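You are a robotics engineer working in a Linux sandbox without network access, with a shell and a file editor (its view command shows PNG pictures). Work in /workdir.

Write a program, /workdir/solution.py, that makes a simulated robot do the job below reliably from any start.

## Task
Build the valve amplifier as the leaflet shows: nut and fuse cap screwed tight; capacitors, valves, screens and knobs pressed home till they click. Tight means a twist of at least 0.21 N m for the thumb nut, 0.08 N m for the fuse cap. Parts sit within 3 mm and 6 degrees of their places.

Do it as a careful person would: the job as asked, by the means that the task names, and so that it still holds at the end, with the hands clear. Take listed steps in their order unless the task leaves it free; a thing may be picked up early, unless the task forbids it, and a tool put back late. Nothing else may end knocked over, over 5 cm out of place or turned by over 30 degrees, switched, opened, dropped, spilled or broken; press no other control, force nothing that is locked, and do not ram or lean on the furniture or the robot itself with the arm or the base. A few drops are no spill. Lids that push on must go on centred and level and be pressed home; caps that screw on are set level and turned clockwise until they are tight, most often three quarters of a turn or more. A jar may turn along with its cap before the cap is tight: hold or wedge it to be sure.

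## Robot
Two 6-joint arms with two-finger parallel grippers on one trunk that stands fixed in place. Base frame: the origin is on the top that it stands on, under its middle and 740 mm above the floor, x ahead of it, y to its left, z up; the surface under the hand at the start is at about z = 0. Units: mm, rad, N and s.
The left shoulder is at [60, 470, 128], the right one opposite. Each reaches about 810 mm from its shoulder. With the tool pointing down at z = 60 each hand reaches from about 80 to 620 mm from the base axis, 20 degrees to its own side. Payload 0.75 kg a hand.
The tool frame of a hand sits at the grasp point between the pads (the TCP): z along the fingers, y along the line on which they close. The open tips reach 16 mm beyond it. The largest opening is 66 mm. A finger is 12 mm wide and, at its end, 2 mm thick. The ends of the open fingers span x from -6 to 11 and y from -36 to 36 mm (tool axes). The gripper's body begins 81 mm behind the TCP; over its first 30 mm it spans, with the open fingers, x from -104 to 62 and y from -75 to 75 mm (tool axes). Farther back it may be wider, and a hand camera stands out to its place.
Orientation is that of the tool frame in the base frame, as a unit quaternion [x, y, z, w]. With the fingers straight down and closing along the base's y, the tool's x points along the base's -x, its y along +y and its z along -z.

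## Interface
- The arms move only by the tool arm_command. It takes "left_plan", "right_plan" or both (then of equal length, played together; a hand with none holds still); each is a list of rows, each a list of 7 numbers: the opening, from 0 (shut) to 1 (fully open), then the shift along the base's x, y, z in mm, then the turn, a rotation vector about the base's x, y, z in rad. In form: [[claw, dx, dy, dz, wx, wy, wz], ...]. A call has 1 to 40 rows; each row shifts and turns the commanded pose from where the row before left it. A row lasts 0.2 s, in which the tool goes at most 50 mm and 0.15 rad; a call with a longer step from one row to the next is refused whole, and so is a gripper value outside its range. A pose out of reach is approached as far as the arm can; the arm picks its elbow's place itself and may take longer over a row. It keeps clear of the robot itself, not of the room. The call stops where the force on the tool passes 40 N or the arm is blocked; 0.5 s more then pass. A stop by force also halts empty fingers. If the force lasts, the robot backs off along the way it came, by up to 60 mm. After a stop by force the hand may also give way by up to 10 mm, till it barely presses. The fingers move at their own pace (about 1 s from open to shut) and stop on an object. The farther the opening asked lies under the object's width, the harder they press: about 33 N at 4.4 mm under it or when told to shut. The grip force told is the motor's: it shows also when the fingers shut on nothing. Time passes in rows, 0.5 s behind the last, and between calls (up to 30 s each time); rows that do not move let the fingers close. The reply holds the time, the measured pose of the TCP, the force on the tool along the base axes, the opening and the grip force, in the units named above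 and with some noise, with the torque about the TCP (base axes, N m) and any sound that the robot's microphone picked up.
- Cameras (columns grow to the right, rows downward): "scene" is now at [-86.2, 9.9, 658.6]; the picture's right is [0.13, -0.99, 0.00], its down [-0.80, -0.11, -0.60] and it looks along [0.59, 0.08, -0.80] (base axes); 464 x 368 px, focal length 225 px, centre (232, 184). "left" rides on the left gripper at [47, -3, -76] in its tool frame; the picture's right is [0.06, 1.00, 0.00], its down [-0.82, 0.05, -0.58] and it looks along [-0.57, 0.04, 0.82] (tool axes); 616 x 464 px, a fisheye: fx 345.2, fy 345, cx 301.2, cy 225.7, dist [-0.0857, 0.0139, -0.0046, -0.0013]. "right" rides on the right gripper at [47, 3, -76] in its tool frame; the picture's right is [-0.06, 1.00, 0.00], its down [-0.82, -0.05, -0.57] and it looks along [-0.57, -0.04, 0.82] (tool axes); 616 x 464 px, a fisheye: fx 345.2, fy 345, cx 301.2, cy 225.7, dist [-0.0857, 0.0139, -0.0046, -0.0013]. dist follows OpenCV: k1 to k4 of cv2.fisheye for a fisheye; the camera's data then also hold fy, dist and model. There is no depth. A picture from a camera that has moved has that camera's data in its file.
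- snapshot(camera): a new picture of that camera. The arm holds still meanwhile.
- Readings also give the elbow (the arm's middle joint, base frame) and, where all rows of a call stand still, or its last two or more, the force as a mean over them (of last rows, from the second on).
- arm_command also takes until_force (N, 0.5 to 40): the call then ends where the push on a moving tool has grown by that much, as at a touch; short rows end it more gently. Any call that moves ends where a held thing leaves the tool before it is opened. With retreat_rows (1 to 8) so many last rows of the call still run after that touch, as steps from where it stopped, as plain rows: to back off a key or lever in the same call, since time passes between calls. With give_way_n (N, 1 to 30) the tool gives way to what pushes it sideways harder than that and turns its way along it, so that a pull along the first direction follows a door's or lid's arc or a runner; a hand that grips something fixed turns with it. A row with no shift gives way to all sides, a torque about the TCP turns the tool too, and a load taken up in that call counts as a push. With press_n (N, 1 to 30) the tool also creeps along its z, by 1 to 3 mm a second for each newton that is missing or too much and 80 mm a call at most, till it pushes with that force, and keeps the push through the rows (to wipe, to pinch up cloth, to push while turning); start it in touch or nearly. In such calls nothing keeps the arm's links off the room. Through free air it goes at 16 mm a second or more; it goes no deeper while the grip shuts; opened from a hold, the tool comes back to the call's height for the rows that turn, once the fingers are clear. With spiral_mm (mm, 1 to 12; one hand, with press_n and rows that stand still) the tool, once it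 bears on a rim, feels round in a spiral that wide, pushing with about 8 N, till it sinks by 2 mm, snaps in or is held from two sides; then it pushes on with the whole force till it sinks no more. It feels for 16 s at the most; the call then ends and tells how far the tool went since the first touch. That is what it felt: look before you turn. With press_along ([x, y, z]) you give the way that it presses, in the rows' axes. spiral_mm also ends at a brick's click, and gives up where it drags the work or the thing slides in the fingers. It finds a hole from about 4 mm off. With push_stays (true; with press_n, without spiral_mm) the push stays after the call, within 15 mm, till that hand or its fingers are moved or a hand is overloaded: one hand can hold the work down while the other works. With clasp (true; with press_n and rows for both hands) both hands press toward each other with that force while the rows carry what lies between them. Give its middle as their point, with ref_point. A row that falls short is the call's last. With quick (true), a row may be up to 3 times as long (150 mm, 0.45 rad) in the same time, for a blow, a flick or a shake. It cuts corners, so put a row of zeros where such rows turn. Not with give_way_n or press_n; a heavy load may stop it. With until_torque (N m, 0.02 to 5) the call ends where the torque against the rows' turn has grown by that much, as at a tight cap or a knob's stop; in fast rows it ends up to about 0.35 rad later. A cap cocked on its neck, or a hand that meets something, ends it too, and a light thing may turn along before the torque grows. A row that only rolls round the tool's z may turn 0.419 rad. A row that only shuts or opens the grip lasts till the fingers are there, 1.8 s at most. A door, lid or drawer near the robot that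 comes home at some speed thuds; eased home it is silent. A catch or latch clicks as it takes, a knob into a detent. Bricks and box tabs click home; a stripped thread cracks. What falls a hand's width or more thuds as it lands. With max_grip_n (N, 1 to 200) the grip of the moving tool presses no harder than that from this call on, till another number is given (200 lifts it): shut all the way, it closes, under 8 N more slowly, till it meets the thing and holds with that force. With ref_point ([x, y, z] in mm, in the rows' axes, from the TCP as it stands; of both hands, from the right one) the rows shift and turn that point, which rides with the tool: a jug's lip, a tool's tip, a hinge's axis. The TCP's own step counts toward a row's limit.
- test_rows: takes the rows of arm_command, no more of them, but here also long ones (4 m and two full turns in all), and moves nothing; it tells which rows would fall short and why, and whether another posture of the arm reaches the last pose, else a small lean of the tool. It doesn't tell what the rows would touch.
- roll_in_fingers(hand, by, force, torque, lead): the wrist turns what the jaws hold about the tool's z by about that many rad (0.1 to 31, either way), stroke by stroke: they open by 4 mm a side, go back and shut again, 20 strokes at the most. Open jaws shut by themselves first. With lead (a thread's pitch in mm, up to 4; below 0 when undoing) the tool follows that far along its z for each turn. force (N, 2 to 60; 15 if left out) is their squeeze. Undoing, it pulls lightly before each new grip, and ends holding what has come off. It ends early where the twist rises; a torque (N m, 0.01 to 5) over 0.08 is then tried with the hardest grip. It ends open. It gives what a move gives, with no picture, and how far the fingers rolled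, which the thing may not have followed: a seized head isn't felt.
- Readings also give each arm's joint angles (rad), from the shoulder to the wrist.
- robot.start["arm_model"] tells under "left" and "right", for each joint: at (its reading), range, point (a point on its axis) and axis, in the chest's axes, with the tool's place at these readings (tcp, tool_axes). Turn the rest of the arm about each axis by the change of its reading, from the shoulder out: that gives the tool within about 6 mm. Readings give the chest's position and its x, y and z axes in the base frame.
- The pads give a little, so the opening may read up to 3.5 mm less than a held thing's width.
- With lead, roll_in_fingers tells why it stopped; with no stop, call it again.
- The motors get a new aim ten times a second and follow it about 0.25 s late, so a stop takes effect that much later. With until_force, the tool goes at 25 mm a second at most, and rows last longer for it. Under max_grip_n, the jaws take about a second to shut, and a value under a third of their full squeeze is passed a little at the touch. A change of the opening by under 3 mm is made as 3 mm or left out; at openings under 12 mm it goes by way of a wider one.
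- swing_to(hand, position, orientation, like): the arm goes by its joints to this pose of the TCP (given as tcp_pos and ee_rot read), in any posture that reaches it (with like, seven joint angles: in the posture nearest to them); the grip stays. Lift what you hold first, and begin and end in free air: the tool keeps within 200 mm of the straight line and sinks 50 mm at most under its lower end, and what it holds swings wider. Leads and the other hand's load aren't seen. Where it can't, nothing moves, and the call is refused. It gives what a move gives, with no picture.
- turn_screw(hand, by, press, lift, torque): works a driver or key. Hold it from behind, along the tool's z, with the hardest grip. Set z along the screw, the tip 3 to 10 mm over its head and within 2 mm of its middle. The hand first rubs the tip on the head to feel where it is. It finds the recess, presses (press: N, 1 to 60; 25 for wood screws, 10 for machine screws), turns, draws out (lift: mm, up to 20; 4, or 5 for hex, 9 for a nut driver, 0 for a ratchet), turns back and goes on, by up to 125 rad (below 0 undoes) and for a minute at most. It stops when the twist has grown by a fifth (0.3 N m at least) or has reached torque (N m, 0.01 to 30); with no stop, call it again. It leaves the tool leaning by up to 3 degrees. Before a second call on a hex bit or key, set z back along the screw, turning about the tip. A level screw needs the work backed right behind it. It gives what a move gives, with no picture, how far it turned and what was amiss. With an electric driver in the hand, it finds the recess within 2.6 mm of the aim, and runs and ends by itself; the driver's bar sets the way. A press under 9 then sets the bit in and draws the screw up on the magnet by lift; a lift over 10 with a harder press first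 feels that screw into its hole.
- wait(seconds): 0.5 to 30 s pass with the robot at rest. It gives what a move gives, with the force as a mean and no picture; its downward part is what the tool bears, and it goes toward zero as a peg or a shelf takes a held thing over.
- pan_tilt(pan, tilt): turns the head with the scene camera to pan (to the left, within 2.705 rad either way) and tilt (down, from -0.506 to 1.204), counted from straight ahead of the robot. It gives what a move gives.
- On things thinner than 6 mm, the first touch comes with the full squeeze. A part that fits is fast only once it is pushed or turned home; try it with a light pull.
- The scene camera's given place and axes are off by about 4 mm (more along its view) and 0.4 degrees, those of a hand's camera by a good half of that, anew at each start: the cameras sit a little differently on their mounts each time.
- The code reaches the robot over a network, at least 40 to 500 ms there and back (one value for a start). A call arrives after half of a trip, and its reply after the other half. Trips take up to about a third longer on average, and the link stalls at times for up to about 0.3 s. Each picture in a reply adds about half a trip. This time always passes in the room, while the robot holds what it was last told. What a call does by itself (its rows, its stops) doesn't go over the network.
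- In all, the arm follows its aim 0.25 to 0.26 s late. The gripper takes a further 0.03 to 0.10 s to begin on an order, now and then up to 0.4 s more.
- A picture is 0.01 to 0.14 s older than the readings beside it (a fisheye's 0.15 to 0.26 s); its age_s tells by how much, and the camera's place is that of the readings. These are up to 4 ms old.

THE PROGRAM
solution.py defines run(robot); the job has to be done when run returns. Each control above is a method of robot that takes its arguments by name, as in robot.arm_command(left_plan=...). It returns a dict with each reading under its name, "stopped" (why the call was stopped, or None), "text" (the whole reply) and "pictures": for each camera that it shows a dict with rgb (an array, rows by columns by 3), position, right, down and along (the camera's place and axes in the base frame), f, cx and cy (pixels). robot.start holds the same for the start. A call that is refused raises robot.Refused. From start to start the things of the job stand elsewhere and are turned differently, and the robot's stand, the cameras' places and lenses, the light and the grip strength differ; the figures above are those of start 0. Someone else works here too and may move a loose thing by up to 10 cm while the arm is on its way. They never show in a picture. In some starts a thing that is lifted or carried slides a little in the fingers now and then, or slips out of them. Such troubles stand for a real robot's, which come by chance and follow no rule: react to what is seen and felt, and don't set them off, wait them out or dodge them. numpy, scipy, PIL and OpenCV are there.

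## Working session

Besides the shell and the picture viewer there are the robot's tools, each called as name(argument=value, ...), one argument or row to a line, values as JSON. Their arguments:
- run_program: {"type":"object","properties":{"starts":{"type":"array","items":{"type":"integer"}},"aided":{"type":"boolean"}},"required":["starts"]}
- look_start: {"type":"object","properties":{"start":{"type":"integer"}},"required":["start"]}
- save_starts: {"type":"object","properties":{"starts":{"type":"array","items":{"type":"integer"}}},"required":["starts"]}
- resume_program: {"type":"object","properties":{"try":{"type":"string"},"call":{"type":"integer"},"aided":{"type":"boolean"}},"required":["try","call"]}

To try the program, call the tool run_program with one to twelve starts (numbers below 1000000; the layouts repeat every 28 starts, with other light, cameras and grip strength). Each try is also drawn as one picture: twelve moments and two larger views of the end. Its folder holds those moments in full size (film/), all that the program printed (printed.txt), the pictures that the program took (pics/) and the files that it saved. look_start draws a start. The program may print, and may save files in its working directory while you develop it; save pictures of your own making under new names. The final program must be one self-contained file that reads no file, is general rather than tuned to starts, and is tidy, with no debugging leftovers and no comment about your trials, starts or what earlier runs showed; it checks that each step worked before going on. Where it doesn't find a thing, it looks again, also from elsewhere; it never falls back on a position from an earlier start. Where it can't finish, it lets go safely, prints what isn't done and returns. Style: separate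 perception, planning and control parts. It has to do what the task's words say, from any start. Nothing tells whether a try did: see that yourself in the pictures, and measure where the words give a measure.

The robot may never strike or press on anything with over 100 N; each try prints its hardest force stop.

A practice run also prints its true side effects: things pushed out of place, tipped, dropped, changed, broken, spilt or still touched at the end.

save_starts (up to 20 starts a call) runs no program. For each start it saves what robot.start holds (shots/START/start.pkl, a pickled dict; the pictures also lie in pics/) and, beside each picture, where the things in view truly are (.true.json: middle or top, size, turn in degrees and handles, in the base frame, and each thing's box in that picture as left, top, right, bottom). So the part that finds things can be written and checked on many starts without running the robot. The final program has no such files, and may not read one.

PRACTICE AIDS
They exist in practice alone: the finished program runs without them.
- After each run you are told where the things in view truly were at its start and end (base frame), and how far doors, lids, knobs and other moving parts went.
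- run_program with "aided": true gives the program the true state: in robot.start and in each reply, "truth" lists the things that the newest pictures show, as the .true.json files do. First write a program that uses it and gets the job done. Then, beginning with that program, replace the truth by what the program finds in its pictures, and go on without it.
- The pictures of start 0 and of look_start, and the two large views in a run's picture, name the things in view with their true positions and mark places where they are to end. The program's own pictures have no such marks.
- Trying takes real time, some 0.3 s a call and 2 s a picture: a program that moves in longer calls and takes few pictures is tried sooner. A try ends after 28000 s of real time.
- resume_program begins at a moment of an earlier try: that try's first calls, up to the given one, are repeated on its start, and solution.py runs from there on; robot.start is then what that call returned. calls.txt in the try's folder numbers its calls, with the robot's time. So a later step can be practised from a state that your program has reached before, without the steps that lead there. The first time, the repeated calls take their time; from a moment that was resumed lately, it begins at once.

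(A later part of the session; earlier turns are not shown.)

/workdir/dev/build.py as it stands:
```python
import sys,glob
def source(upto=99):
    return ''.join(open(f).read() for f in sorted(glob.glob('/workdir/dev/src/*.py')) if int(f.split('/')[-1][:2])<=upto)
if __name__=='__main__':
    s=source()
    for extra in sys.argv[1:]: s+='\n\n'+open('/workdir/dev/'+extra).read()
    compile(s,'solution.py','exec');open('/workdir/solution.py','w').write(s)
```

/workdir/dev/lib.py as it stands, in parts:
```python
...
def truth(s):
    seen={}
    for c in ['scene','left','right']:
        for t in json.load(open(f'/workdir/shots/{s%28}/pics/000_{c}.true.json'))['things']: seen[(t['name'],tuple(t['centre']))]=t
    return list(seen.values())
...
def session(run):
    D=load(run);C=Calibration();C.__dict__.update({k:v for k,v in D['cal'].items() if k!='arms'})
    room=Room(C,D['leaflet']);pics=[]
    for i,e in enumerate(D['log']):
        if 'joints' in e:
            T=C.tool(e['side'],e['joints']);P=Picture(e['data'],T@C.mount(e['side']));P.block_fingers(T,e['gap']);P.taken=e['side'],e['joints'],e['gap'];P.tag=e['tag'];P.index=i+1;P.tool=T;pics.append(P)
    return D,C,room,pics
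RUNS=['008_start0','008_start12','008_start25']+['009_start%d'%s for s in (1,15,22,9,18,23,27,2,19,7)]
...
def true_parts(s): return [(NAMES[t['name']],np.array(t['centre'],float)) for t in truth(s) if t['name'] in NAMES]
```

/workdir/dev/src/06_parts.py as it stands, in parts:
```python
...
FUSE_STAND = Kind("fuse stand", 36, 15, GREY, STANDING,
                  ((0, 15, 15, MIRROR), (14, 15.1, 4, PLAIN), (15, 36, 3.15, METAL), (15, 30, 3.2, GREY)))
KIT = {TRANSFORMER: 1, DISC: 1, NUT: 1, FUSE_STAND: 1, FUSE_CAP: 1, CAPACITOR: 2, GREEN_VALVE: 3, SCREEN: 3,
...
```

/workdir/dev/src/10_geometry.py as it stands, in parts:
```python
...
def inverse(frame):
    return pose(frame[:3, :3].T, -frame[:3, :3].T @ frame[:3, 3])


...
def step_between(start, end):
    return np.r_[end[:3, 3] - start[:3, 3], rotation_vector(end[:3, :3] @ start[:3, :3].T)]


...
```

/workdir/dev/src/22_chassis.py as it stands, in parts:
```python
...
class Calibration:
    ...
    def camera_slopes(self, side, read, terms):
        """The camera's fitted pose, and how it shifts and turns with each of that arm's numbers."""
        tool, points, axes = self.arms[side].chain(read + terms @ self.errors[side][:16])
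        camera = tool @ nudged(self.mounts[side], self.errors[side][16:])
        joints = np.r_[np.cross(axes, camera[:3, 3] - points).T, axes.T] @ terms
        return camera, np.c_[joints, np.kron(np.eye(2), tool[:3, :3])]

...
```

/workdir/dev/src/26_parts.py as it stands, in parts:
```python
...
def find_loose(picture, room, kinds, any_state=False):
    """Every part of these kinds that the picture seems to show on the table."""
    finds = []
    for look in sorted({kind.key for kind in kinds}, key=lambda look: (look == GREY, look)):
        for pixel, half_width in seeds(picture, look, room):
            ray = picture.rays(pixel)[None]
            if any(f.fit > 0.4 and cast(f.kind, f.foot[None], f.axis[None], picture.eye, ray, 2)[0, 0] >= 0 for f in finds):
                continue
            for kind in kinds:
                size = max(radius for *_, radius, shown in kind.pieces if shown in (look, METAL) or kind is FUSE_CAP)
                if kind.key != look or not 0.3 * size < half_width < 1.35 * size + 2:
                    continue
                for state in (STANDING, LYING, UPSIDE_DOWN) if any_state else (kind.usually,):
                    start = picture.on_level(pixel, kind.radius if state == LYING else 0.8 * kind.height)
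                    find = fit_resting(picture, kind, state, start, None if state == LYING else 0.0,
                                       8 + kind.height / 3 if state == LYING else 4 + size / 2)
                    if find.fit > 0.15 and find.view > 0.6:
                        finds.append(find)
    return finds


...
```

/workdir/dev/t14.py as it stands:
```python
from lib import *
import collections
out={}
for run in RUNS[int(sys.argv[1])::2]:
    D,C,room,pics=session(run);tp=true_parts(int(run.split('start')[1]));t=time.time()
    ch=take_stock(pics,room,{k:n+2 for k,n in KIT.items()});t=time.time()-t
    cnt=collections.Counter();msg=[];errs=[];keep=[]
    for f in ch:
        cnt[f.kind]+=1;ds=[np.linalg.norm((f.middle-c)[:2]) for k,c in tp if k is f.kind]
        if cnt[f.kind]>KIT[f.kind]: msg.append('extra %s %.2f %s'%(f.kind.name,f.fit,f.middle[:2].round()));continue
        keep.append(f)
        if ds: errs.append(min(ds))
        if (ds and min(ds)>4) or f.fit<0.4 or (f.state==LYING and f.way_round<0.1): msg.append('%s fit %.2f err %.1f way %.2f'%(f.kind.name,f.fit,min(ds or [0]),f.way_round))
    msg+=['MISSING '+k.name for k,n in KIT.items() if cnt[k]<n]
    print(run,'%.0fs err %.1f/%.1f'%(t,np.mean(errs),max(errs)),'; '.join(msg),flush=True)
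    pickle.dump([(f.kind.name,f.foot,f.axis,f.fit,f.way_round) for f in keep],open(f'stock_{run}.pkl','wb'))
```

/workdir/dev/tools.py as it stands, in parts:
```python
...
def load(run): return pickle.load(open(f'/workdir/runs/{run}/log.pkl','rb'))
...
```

```bash
cd /workdir/dev; python3 - <<'E'
p='/workdir/dev/src/26_parts.py';s=open(p).read()
s=s.replace('''            for kind in kinds:
                size = max(radius for *_, radius, shown in kind.pieces if shown in (look, METAL) or kind is FUSE_CAP)
                if kind.key != look or not 0.3 * size < half_width < 1.35 * size + 2:
''','''            for kind in (kind for kind in kinds if kind.key == look):
                size = max(radius for *_, radius, shown in kind.pieces if shown in (look, METAL, DARK))
                if not 0.3 * size < half_width < 1.35 * size + 2:
''')
open(p,'w').write(s)
p='/workdir/dev/src/06_parts.py';s=open(p).read()
s=s.replace("(14, 15.1, 4, PLAIN)","(14, 15.1, 4, PLAIN)")
open(p,'w').write(s)
E
(OMP_NUM_THREADS=1 python3 t14.py 0 > o0.txt 2>&1 & OMP_NUM_THREADS=1 python3 t14.py 1 > o1.txt 2>&1; wait); cat o0.txt o1.txt
```

```text
008_start0 41s err 2.6/5.1 valve screen fit 0.72 err 3.1 way 0.05; valve screen fit 0.57 err 4.2 way 0.00; extra valve screen 0.29 [503. -91.]; black valve fit 0.27 err 5.1 way 0.09; fuse stand fit 0.26 err 1.1 way 0.00
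008_start25 34s err 18.4/236.0 valve screen fit 0.56 err 1.0 way 0.06; red valve fit 0.39 err 1.5 way 2.19; fuse stand fit 0.36 err 236.0 way 0.00; extra valve screen 0.30 [ 492. -240.]; extra fuse stand 0.28 [526. 510.]; extra fuse stand 0.28 [184. 570.]; extra valve screen 0.23 [521. 118.]; MISSING black valve
009_start15 27s err 20.6/271.4 capacitor fit 0.77 err 1.9 way 0.02; valve screen fit 0.75 err 4.0 way 0.01; valve screen fit 0.75 err 0.6 way 0.03; valve screen fit 0.61 err 1.8 way 0.04; fuse stand fit 0.47 err 271.4 way 0.00; extra fuse stand 0.37 [ 259. -116.]; black valve fit 0.34 err 3.3 way 0.31; thumb nut fit 0.31 err 2.0 way 0.00; extra fuse stand 0.26 [295. -53.]; extra valve screen 0.21 [533.  -1.]
009_start9 22s err 37.6/488.5 black valve fit 0.37 err 5.1 way 0.34; yellow knob fit 0.36 err 0.0 way 0.00; black valve fit 0.34 err 2.5 way 0.17; fuse stand fit 0.27 err 488.5 way 0.00; extra valve screen 0.21 [ 542. -101.]; extra valve screen 0.20 [230. 613.]; extra fuse stand 0.20 [ 430. -277.]; MISSING thumb nut
009_start23 22s err 21.3/216.0 clamp disc fit 0.81 err 5.9 way 0.00; valve screen fit 0.76 err 4.5 way 0.11; valve screen fit 0.69 err 8.0 way 0.10; capacitor fit 0.64 err 7.5 way 0.09; valve screen fit 0.63 err 5.9 way 0.10; capacitor fit 0.58 err 5.7 way 0.01; green valve fit 0.58 err 6.7 way 4.02; ring transformer fit 0.53 err 4.7 way 0.00; green valve fit 0.52 err 4.8 way 3.81; fuse stand fit 0.50 err 216.0 way 0.00; black valve fit 0.48 err 7.7 way 0.62; green valve fit 0.45 err 4.6 way 2.01; thumb nut fit 0.41 err 7.8 way 0.00; extra valve screen 0.34 [ 525. -142.]; black valve fit 0.33 err 7.9 way 0.10; blue knob fit 0.33 err 0.0 way 0.00; extra valve screen 0.29 [525. -94.]; extra red knob 0.17 [ 556. -383.]; MISSING red valve
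009_start2 20s err 46.9/630.0 green valve fit 0.44 err 4.1 way 0.99; fuse stand fit 0.38 err 630.0 way 0.00; extra fuse stand 0.26 [619. 213.]; extra valve screen 0.16 [ 461. -186.]; MISSING black valve
009_start7 23s err 25.9/273.1 capacitor fit 0.79 err 7.8 way 0.45; valve screen fit 0.75 err 11.2 way 0.04; valve screen fit 0.68 err 12.8 way 0.03; valve screen fit 0.68 err 5.7 way 0.07; capacitor fit 0.64 err 10.1 way 0.02; clamp disc fit 0.64 err 5.5 way 0.00; ring transformer fit 0.62 err 6.5 way 0.00; green valve fit 0.54 err 5.5 way 3.11; green valve fit 0.53 err 7.0 way 4.09; green valve fit 0.49 err 10.1 way 1.97; thumb nut fit 0.46 err 8.8 way 0.00; fuse stand fit 0.45 err 273.1 way 0.00; extra fuse stand 0.36 [469. -70.]; black valve fit 0.35 err 5.4 way 0.30; black valve fit 0.25 err 8.3 way 0.17; red valve fit 0.23 err 11.0 way 0.56; extra valve screen 0.22 [ 497. -140.]
008_start12 42s err 4.0/5.6 valve screen fit 0.82 err 5.6 way 0.11; valve screen fit 0.77 err 4.9 way 0.01; ring transformer fit 0.64 err 4.3 way 0.00; capacitor fit 0.58 err 2.8 way 0.03; green valve fit 0.56 err 4.2 way 2.27; thumb nut fit 0.46 err 5.4 way 0.00; valve screen fit 0.39 err 3.3 way 0.10; black valve fit 0.38 err 5.0 way 0.16; extra valve screen 0.37 [516. -69.]; fuse stand fit 0.32 err 3.2 way 0.00; red valve fit 0.30 err 3.7 way 1.05; extra valve screen 0.21 [ 403. -387.]
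009_start1 26s err 27.9/381.7 valve screen fit 0.64 err 2.1 way 0.04; ring transformer fit 0.47 err 4.3 way 0.00; fuse stand fit 0.40 err 381.7 way 0.00; red knob fit 0.40 err 0.0 way 0.00; black valve fit 0.39 err 2.7 way 0.41; extra valve screen 0.39 [531. -99.]; black valve fit 0.39 err 2.8 way 0.21; thumb nut fit 0.36 err 2.4 way 0.00; extra fuse stand 0.30 [ 286. -119.]; extra black valve 0.20 [182. 135.]; extra valve screen 0.17 [532.   3.]
009_start22 28s err 3.3/6.6 clamp disc fit 0.78 err 4.1 way 0.00; valve screen fit 0.68 err 3.1 way 0.06; valve screen fit 0.68 err 3.6 way 0.05; green valve fit 0.53 err 4.7 way 2.29; black valve fit 0.41 err 5.5 way 0.32; black valve fit 0.40 err 3.4 way 0.33; ring transformer fit 0.37 err 5.1 way 0.00; red valve fit 0.35 err 1.3 way 2.47; green valve fit 0.28 err 6.6 way 0.35; yellow knob fit 0.27 err 0.0 way 0.00; thumb nut fit 0.25 err 0.2 way 0.00; MISSING fuse stand
009_start18 22s err 11.9/160.3 valve screen fit 0.77 err 1.4 way 0.05; valve screen fit 0.73 err 1.9 way 0.07; valve screen fit 0.72 err 1.1 way 0.01; fuse stand fit 0.39 err 160.3 way 0.00; yellow knob fit 0.37 err 0.0 way 0.00; extra fuse stand 0.34 [ 481. -105.]; extra fuse stand 0.17 [ 340. -476.]; extra valve screen 0.16 [ 415. -484.]; extra valve screen 0.15 [488. -62.]
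009_start27 24s err 4.2/7.4 valve screen fit 0.78 err 6.5 way 0.06; valve screen fit 0.76 err 2.0 way 0.03; capacitor fit 0.68 err 6.0 way 0.06; capacitor fit 0.67 err 7.4 way 0.06; valve screen fit 0.63 err 6.9 way 0.10; green valve fit 0.50 err 4.1 way 1.26; red valve fit 0.42 err 4.5 way 1.37; extra valve screen 0.38 [525. -55.]; extra valve screen 0.22 [522.  10.]; MISSING fuse stand; MISSING black valve
009_start19 18s err 5.2/7.0 valve screen fit 0.78 err 5.6 way 0.26; capacitor fit 0.73 err 4.0 way 0.50; clamp disc fit 0.71 err 4.8 way 0.00; capacitor fit 0.65 err 4.8 way 0.04; valve screen fit 0.64 err 6.3 way 0.01; green valve fit 0.58 err 5.0 way 3.21; green valve fit 0.56 err 5.1 way 3.27; valve screen fit 0.53 err 6.9 way 0.06; black valve fit 0.49 err 5.1 way 0.50; green valve fit 0.47 err 5.5 way 2.17; red valve fit 0.37 err 3.8 way 0.89; black valve fit 0.33 err 7.0 way 0.45; thumb nut fit 0.22 err 5.3 way 0.00; fuse stand fit 0.20 err 6.1 way 0.00
```

```bash
cd /workdir/dev; cat > t15.py <<'E'
from lib import *
for run in RUNS:
    D,C,room,pics=session(run);s=int(run.split('start')[1]);tp=true_parts(s)
    A=[];B=[];nm={k.name:k for k in KIT}
    for n,foot,axis,fit,_ in pickle.load(open(f'stock_{run}.pkl','rb')):
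        m=foot+axis*nm[n].height/2;c=[c for k,c in tp if k.name==n and np.linalg.norm((c-m)[:2])<16]
        if c: A.append(m[:2]);B.append(c[0][:2])
    A=np.array(A)@[1,1j];B=np.array(B)@[1,1j];k=((A-A.mean()).conj()@(B-B.mean()))/np.sum(abs(A-A.mean())**2);r=(A-A.mean())*k/abs(k)+B.mean()-B
    t=[t for t in truth(s) if 'chassis' in t['name']][0];p=C.chassis_places[-1]
    res=[]
    for side,read,terms,seen,w,ep in C.sightings:
        m=step_between(inverse(C.chassis)@C.camera_slopes(side,read,terms)[0],seen);res.append(m@w@m)
    print(run,'chassis',(p[:2]-t['centre'][:2]).round(1),'%.1f'%((math.degrees(p[2])-t['yaw']+180)%360-180),'shift',np.round(A.mean()-B.mean(),1),'rot %.2f scale %.4f rms %.1f max %.1f'%(-np.degrees(np.angle(k)),abs(k),np.sqrt(np.mean(abs(r)**2)),abs(r).max()),np.round(res).astype(int))
E
OMP_NUM_THREADS=1 python3 t15.py
```

```text
008_start0 chassis [-1.4  0.6] 0.3 shift (-1.5+0.9j) rot 0.29 scale 1.0006 rms 1.6 max 3.3 [ 4  7  4  3 25  5  1 16  4  1 15  3  5  4  8  2  1  3]
008_start12 chassis [-3.2 -0.2] 0.4 shift (-3.8+0j) rot 0.06 scale 1.0026 rms 1.5 max 3.2 [ 3  2  3  5  0  1 11 17  4  1  7  5  6  2  1  8  2]
008_start25 chassis [ 0.1 -0.7] 0.0 shift (0.7-1j) rot 0.11 scale 1.0002 rms 1.0 max 2.0 [ 3  5  6  3  9  6  0  5  2  3  2 43 13  9 10]
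009_start1 chassis [-1.  -1.5] -0.6 shift (-0.8-1.8j) rot -0.07 scale 1.0024 rms 1.8 max 4.5 [3 5 7 2 1 7 6 5 6 3 6 8 9 7 5 5 5]
009_start15 chassis [1.4 0.2] -0.5 shift (2.2+0.3j) rot -0.15 scale 1.0001 rms 1.7 max 3.5 [ 2  2 14  3 13  6  2  4 49 10  4  3 12  3 10  4  1]
009_start22 chassis [ 0.4 -0.6] -0.5 shift (1.3-0.8j) rot -0.53 scale 1.0039 rms 2.0 max 4.6 [ 1  3  4  6  4  1 19 20  9  4 11 18  9  5  2  3  3 16  7]
009_start9 chassis [-2.4  0.5] -0.0 shift (-2.5+0.6j) rot 0.15 scale 1.0041 rms 1.5 max 3.0 [18  5  2  7  4  2 13  4 16  9  3  3 20  9  8  3  7]
009_start18 chassis [ 1.1 -0.7] 0.2 shift (-0.2+0.1j) rot -0.14 scale 0.9997 rms 1.2 max 2.1 [ 5  3  2  1  8 11  6  2  2  1  1 16 61]
009_start23 chassis [ 6.2 -1. ] -0.0 shift (5.9-1.7j) rot 0.01 scale 1.0015 rms 2.0 max 2.5 [ 3  3  9  7  6  1 19  5  3  9  3  6  3  2  4]
009_start27 chassis [-3.1 -0.5] -0.3 shift (-3.7+0.3j) rot -0.28 scale 1.0057 rms 2.2 max 3.0 [ 7  9  5  2  2  2  3  8  4  2  8 40 29  4  9  8]
009_start2 chassis [-0.8 -0.7] -0.6 shift (-0.7-0.6j) rot -0.21 scale 1.0019 rms 1.9 max 3.3 [10 11 10 14 14  6 11 22 13 12  4  3  5  3 21  9 14]
009_start19 chassis [0.3 4.9] -0.2 shift (-1.1+4.9j) rot 0.18 scale 1.0013 rms 1.5 max 2.4 [ 2  2 14  5  2  1  9 17 13  1 22  4  8  5  8]
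009_start7 chassis [-6.6 -1.3] -0.4 shift (-7.8-0.2j) rot -0.45 scale 1.0038 rms 2.5 max 4.2 [ 6  3  3  1  1  3  0  8  5  2  9  7 25 40  9 36 29]
```

```bash
cd /workdir; ls dev dev/src runs; wc -l dev/src/*.py
```

```text
dev:
L7.pkl
P2.pkl
P3a.pkl
P3b.pkl
V0.pkl
V1.pkl
V2.pkl
an1.py
an2.py
an3.py
an4.py
an5.py
an6.py
an7.py
build.py
dbg.py
e1.py
e2.py
e_cal.py
exp_base.py
fing.pkl
fing.py
fit2.py
fitmodel.py
kin0.py
lib.py
o0.txt
o1.txt
scene7.pkl
sfm.py
src
stock_008_start0.pkl
stock_008_start12.pkl
stock_008_start25.pkl
stock_009_start1.pkl
stock_009_start15.pkl
stock_009_start18.pkl
stock_009_start19.pkl
stock_009_start2.pkl
stock_009_start22.pkl
stock_009_start23.pkl
stock_009_start27.pkl
stock_009_start7.pkl
stock_009_start9.pkl
t1.py
t10.py
t11.py
t12.py
t13.py
t14.py
t15.py
t2.py
t3.py
t4.py
t5.py
t6.py
t7.py
t8.py
t9.py
tones.pkl
tools.py

dev/src:
00_head.py
05_kit.py
06_parts.py
10_geometry.py
20_pictures.py
22_chassis.py
24_table.py
26_parts.py
30_room.py
40_hand.py

runs:
002_start1
004_start0
005_start0
005_start4
005_start8
006_start0
006_start11
006_start4
006_start8
007_start0
008_start0
008_start12
008_start25
009_start1
009_start15
009_start18
009_start19
009_start2
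009_start22
009_start23
009_start27
009_start7
009_start9
    8 dev/src/00_head.py
   21 dev/src/05_kit.py
   43 dev/src/06_parts.py
  130 dev/src/10_geometry.py
  167 dev/src/20_pictures.py
  219 dev/src/22_chassis.py
   25 dev/src/24_table.py
  226 dev/src/26_parts.py
  179 dev/src/30_room.py
  125 dev/src/40_hand.py
 1143 total
```

```bash
cd /workdir/dev/src; cat 00_head.py 05_kit.py 06_parts.py 10_geometry.py
```

```text
"""Builds the valve amplifier as its leaflet shows."""
import math
from dataclasses import dataclass, field
from functools import cached_property

import cv2
import numpy as np
from scipy.spatial.transform import Rotation


# =====================================================================================================
# The kit and the hands (mm). The chassis frame has x from V1 to V6, y towards the back, z up from the table.
# =====================================================================================================

DECK = 40.0
DECK_HALF = (160.0, 100.0)
RIM = 9.0
BOLT, BOLT_TOP, PAD_RADIUS = (-108.0, 60.0), 92.0, 30.5
FUSE_HOLDER, HOLDER_TOP = (117.5, 62.0), 58.0
VALVE_RINGS = {"V1": (-134.0, -6.0, 12.0, 14.9), "V2": (-80.0, -6.0, 9.4, 12.0), "V3": (-28.0, -6.0, 9.4, 12.0),
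               "V4": (24.0, -6.0, 9.4, 12.0), "V5": (79.0, -6.0, 13.9, 16.9), "V6": (135.0, -6.0, 13.9, 16.9)}
CLIP_RINGS = {"C1": (-20.0, 62.0, 16.5), "C2": (45.0, 62.0, 16.5)}
DIALS, DIAL_RADIUS, SHAFT_TOP = {"GAIN": (-70.0, -66.0), "TONE": (0.0, -66.0), "LEVEL": (70.0, -66.0)}, 17.0, 52.0
LEAFLET_SIZE, LEAFLET_LEAN = (420.0, 300.0), math.radians(30)

SIDES = ("left", "right")
MAX_GAP = 66.0
CAMERA_MOUNTS = {"left": ((-28.10, -26.45, 83.60), (47.0, -2.8, -75.75)),
                 "right": ((-26.88, -28.53, 90.17), (47.0, 2.8, -75.75))}

PLAIN, WOOD, BLUE, GREEN, RED, ORANGE, YELLOW, GREY, DARK, SMOKY, MIRROR, METAL, GLASS = range(13)
STANDING, LYING, UPSIDE_DOWN = "standing", "lying", "upside down"


@dataclass(frozen=True)
class Kind:
    """A kind of part: a body of revolution that is built of cylinders (from, to, radius, look), foot first."""

    name: str
    height: float
    radius: float
    key: int
    usually: str
    pieces: tuple


def valve(name, height, radius, colour, base, plate):
    return Kind(name, height, radius, colour, LYING,
                ((0, 16, base, colour), (2, 5, base + 0.05, YELLOW), (16, height - 9, plate, SMOKY),
                 (height - 9, height - 3, plate, PLAIN), (18, height - 2, radius, GLASS)))


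def knob(name, colour):
    return Kind(name, 19.5, 11.6, colour, STANDING, ((0, 14.5, 11.6, DARK), (14.5, 19.5, 11.5, colour)))


TRANSFORMER = Kind("ring transformer", 30, 29, ORANGE, STANDING,
                   ((0, 30, 28.4, ORANGE), (10, 20, 29, PLAIN), (-0.1, 30.1, 3.3, DARK)))
DISC = Kind("clamp disc", 11, 24, GREY, STANDING, ((0, 3, 24, METAL), (3, 11, 10.8, METAL), (-0.1, 11.1, 3.3, DARK)))
NUT = Kind("thumb nut", 14, 14, YELLOW, STANDING, ((0, 14, 13.8, YELLOW), (-0.1, 14.1, 3, DARK)))
FUSE = Kind("fuse", 32, 3.2, GREY, STANDING, ((0, 32, 3.15, METAL), (6, 26, 3.2, GREY)))
FUSE_CAP = Kind("fuse cap", 27, 11, SMOKY, STANDING, ((0, 27, 11, DARK), (26, 27.1, 7.3, GREY)))
CAPACITOR = Kind("capacitor", 46, 15, BLUE, LYING, ((0, 45.6, 15, BLUE), (45, 46, 12, METAL)))
SCREEN = Kind("valve screen", 52, 14.5, GREY, LYING, ((0, 52, 14.5, METAL), (-0.1, 1, 12.5, DARK), (51, 52.1, 4.5, DARK)))
GREEN_VALVE = valve("green valve", 46, 10, GREEN, 9.0, 6.0)
RED_VALVE = valve("red valve", 62, 13, RED, 11.4, 7.5)
BLACK_VALVE = valve("black valve", 80, 15.5, SMOKY, 13.4, 9.5)
RED_KNOB, BLUE_KNOB, YELLOW_KNOB = knob("red knob", RED), knob("blue knob", BLUE), knob("yellow knob", YELLOW)
FUSE_STAND = Kind("fuse stand", 36, 15, GREY, STANDING,
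                  ((0, 15, 15, MIRROR), (14, 15.1, 4, PLAIN), (15, 36, 3.15, METAL), (15, 30, 3.2, GREY)))
KIT = {TRANSFORMER: 1, DISC: 1, NUT: 1, FUSE_STAND: 1, FUSE_CAP: 1, CAPACITOR: 2, GREEN_VALVE: 3, SCREEN: 3,
       RED_VALVE: 1, BLACK_VALVE: 2, RED_KNOB: 1, BLUE_KNOB: 1, YELLOW_KNOB: 1}


# =====================================================================================================
# Geometry
# =====================================================================================================

UP = np.array([0.0, 0.0, 1.0])


def unit(v):
    return v / np.maximum(np.linalg.norm(v, axis=-1, keepdims=True), 1e-12)


def heading(angle):
    return np.array([math.cos(angle), math.sin(angle), 0.0])


def rotation(vector):
    return cv2.Rodrigues(np.asarray(vector, float))[0]


def rotation_vector(matrix):
    return Rotation.from_matrix(matrix).as_rotvec()


def turn_between(a, b):
    """The rotation vector that takes the unit vector a to the unit vector b."""
    axis = np.cross(a, b)
    return unit(axis) * math.atan2(np.linalg.norm(axis), a @ b)


def pose(rot=None, place=(0, 0, 0)):
    result = np.eye(4)
    if rot is not None:
        result[:3, :3] = rot
    result[:3, 3] = place
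    return result


def inverse(frame):
    return pose(frame[:3, :3].T, -frame[:3, :3].T @ frame[:3, 3])


def carry(frame, points):
    return np.asarray(points, float) @ frame[:3, :3].T + frame[:3, 3]


def nudged(frame, step):
    """The frame shifted by step[:3] and turned about its own origin by step[3:], both in the outer axes."""
    return pose(rotation(step[3:]) @ frame[:3, :3], frame[:3, 3] + step[:3])


def shifted(frame, shift):
    return pose(frame[:3, :3], frame[:3, 3] + shift)


def step_between(start, end):
    return np.r_[end[:3, 3] - start[:3, 3], rotation_vector(end[:3, :3] @ start[:3, :3].T)]


def square_to(axis):
    """Two unit vectors at right angles to the axis and to each other."""
    first = unit(np.cross(axis, [1.0, 0, 0] if abs(axis[2]) > 0.7 else UP))
    return first, np.cross(axis, first)


def hand_turn(azimuth, lean=0.0):
    """Tool axes with the fingers down, the camera's side towards the azimuth, the tips leant that way."""
    side = heading(azimuth)
    x = side * math.cos(lean) + UP * math.sin(lean)
    z = side * math.sin(lean) - UP * math.cos(lean)
    return np.column_stack([x, np.cross(z, x), z])


class Kinematics:
    """An arm of ideal build: its six joint angles and its tool pose."""

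    UPPER_ARM = (59.55, 300.0)
    FOREARM = 300.0
    HAND = 199.7
    LOW = np.array([-3.05, -1.81, 0.035, -3.05, -1.83, -3.05])
    HIGH = np.array([3.05, 1.22, 3.10, 3.05, 2.199, 3.05])
    FLANGE = np.array([[0, 0, 1.0], [0, 1, 0], [-1, 0, 0]])

    def __init__(self, side):
        self.sign = 1 if side == "left" else -1
        self.shoulder = np.array([60.0, 470.0 * self.sign, 128.0])

    def chain(self, q):
        """The tool pose, with a point on each joint's axis and the axes."""
        s = self.sign
        axes = np.array([[0, 0, -s], [0, 1, 0], [0, 1, 0], [-s, 0, 0], [0, 1, 0], [-s, 0, 0]], float)
        links = ([0, 0, 0], [self.UPPER_ARM[0], 0, self.UPPER_ARM[1]], [self.FOREARM, 0, 0],
                 [0, 0, 0], [0, 0, 0], [self.HAND, 0, 0])
        rot, place, points = np.eye(3), self.shoulder, np.zeros((6, 3))
        for i, angle in enumerate(q - np.array([0, 0, math.pi / 2, 0, 0, 0])):
            turn = rotation(axes[i] * angle)
            points[i], axes[i] = place, rot @ axes[i]
            rot = rot @ turn
            place = place + rot @ links[i]
        return pose(rot @ self.FLANGE, place), points, axes

    def forward(self, q):
        return self.chain(q)[0]

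    def solve(self, tool):
        """The joint angles for a tool pose, elbow up and wrist unflipped; None where it is too far."""
        wrist = tool[:3, 3] - self.HAND * tool[:3, 2] - self.shoulder
        upper, span = math.hypot(*self.UPPER_ARM), np.linalg.norm(wrist)
        if not 100 < span < upper + self.FOREARM:
            return None
        bend = math.atan2(*self.UPPER_ARM)
        azimuth = math.atan2(wrist[1], wrist[0])
        at_shoulder = math.acos((upper ** 2 + span ** 2 - self.FOREARM ** 2) / (2 * upper * span))
        at_elbow = math.acos((upper ** 2 + self.FOREARM ** 2 - span ** 2) / (2 * upper * self.FOREARM))
        q2 = math.atan2(math.hypot(wrist[0], wrist[1]), wrist[2]) - at_shoulder - bend
        q3 = math.pi - at_elbow + bend
        m = (rotation(UP * azimuth) @ rotation([0, q2 + q3 - math.pi / 2, 0])).T @ tool[:3, :3] @ self.FLANGE.T
        roll, pitch, spin = math.atan2(m[1, 0], -m[2, 0]), math.acos(np.clip(m[0, 0], -1, 1)), math.atan2(m[0, 1], m[0, 2])
        return np.array([-self.sign * azimuth, q2, q3, -self.sign * roll, pitch, -self.sign * spin])

    def weight_torques(self, tool, points, axes):
        """What the links' weight asks of each joint, in N m."""
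        masses = ((0.3 * points[1] + 0.7 * points[2], 0.79, 2), (0.6 * points[2] + 0.4 * points[4], 0.74, 3),
                  (0.55 * points[4] + 0.45 * tool[:3, 3], 0.75, 6))
        torques = np.zeros(6)
        for place, mass, joints in masses:
            arm = (place - points[:joints]) * 9.81e-3 * mass
            torques[:joints] += axes[:joints, 1] * arm[:, 0] - axes[:joints, 0] * arm[:, 1]
        return torques
```

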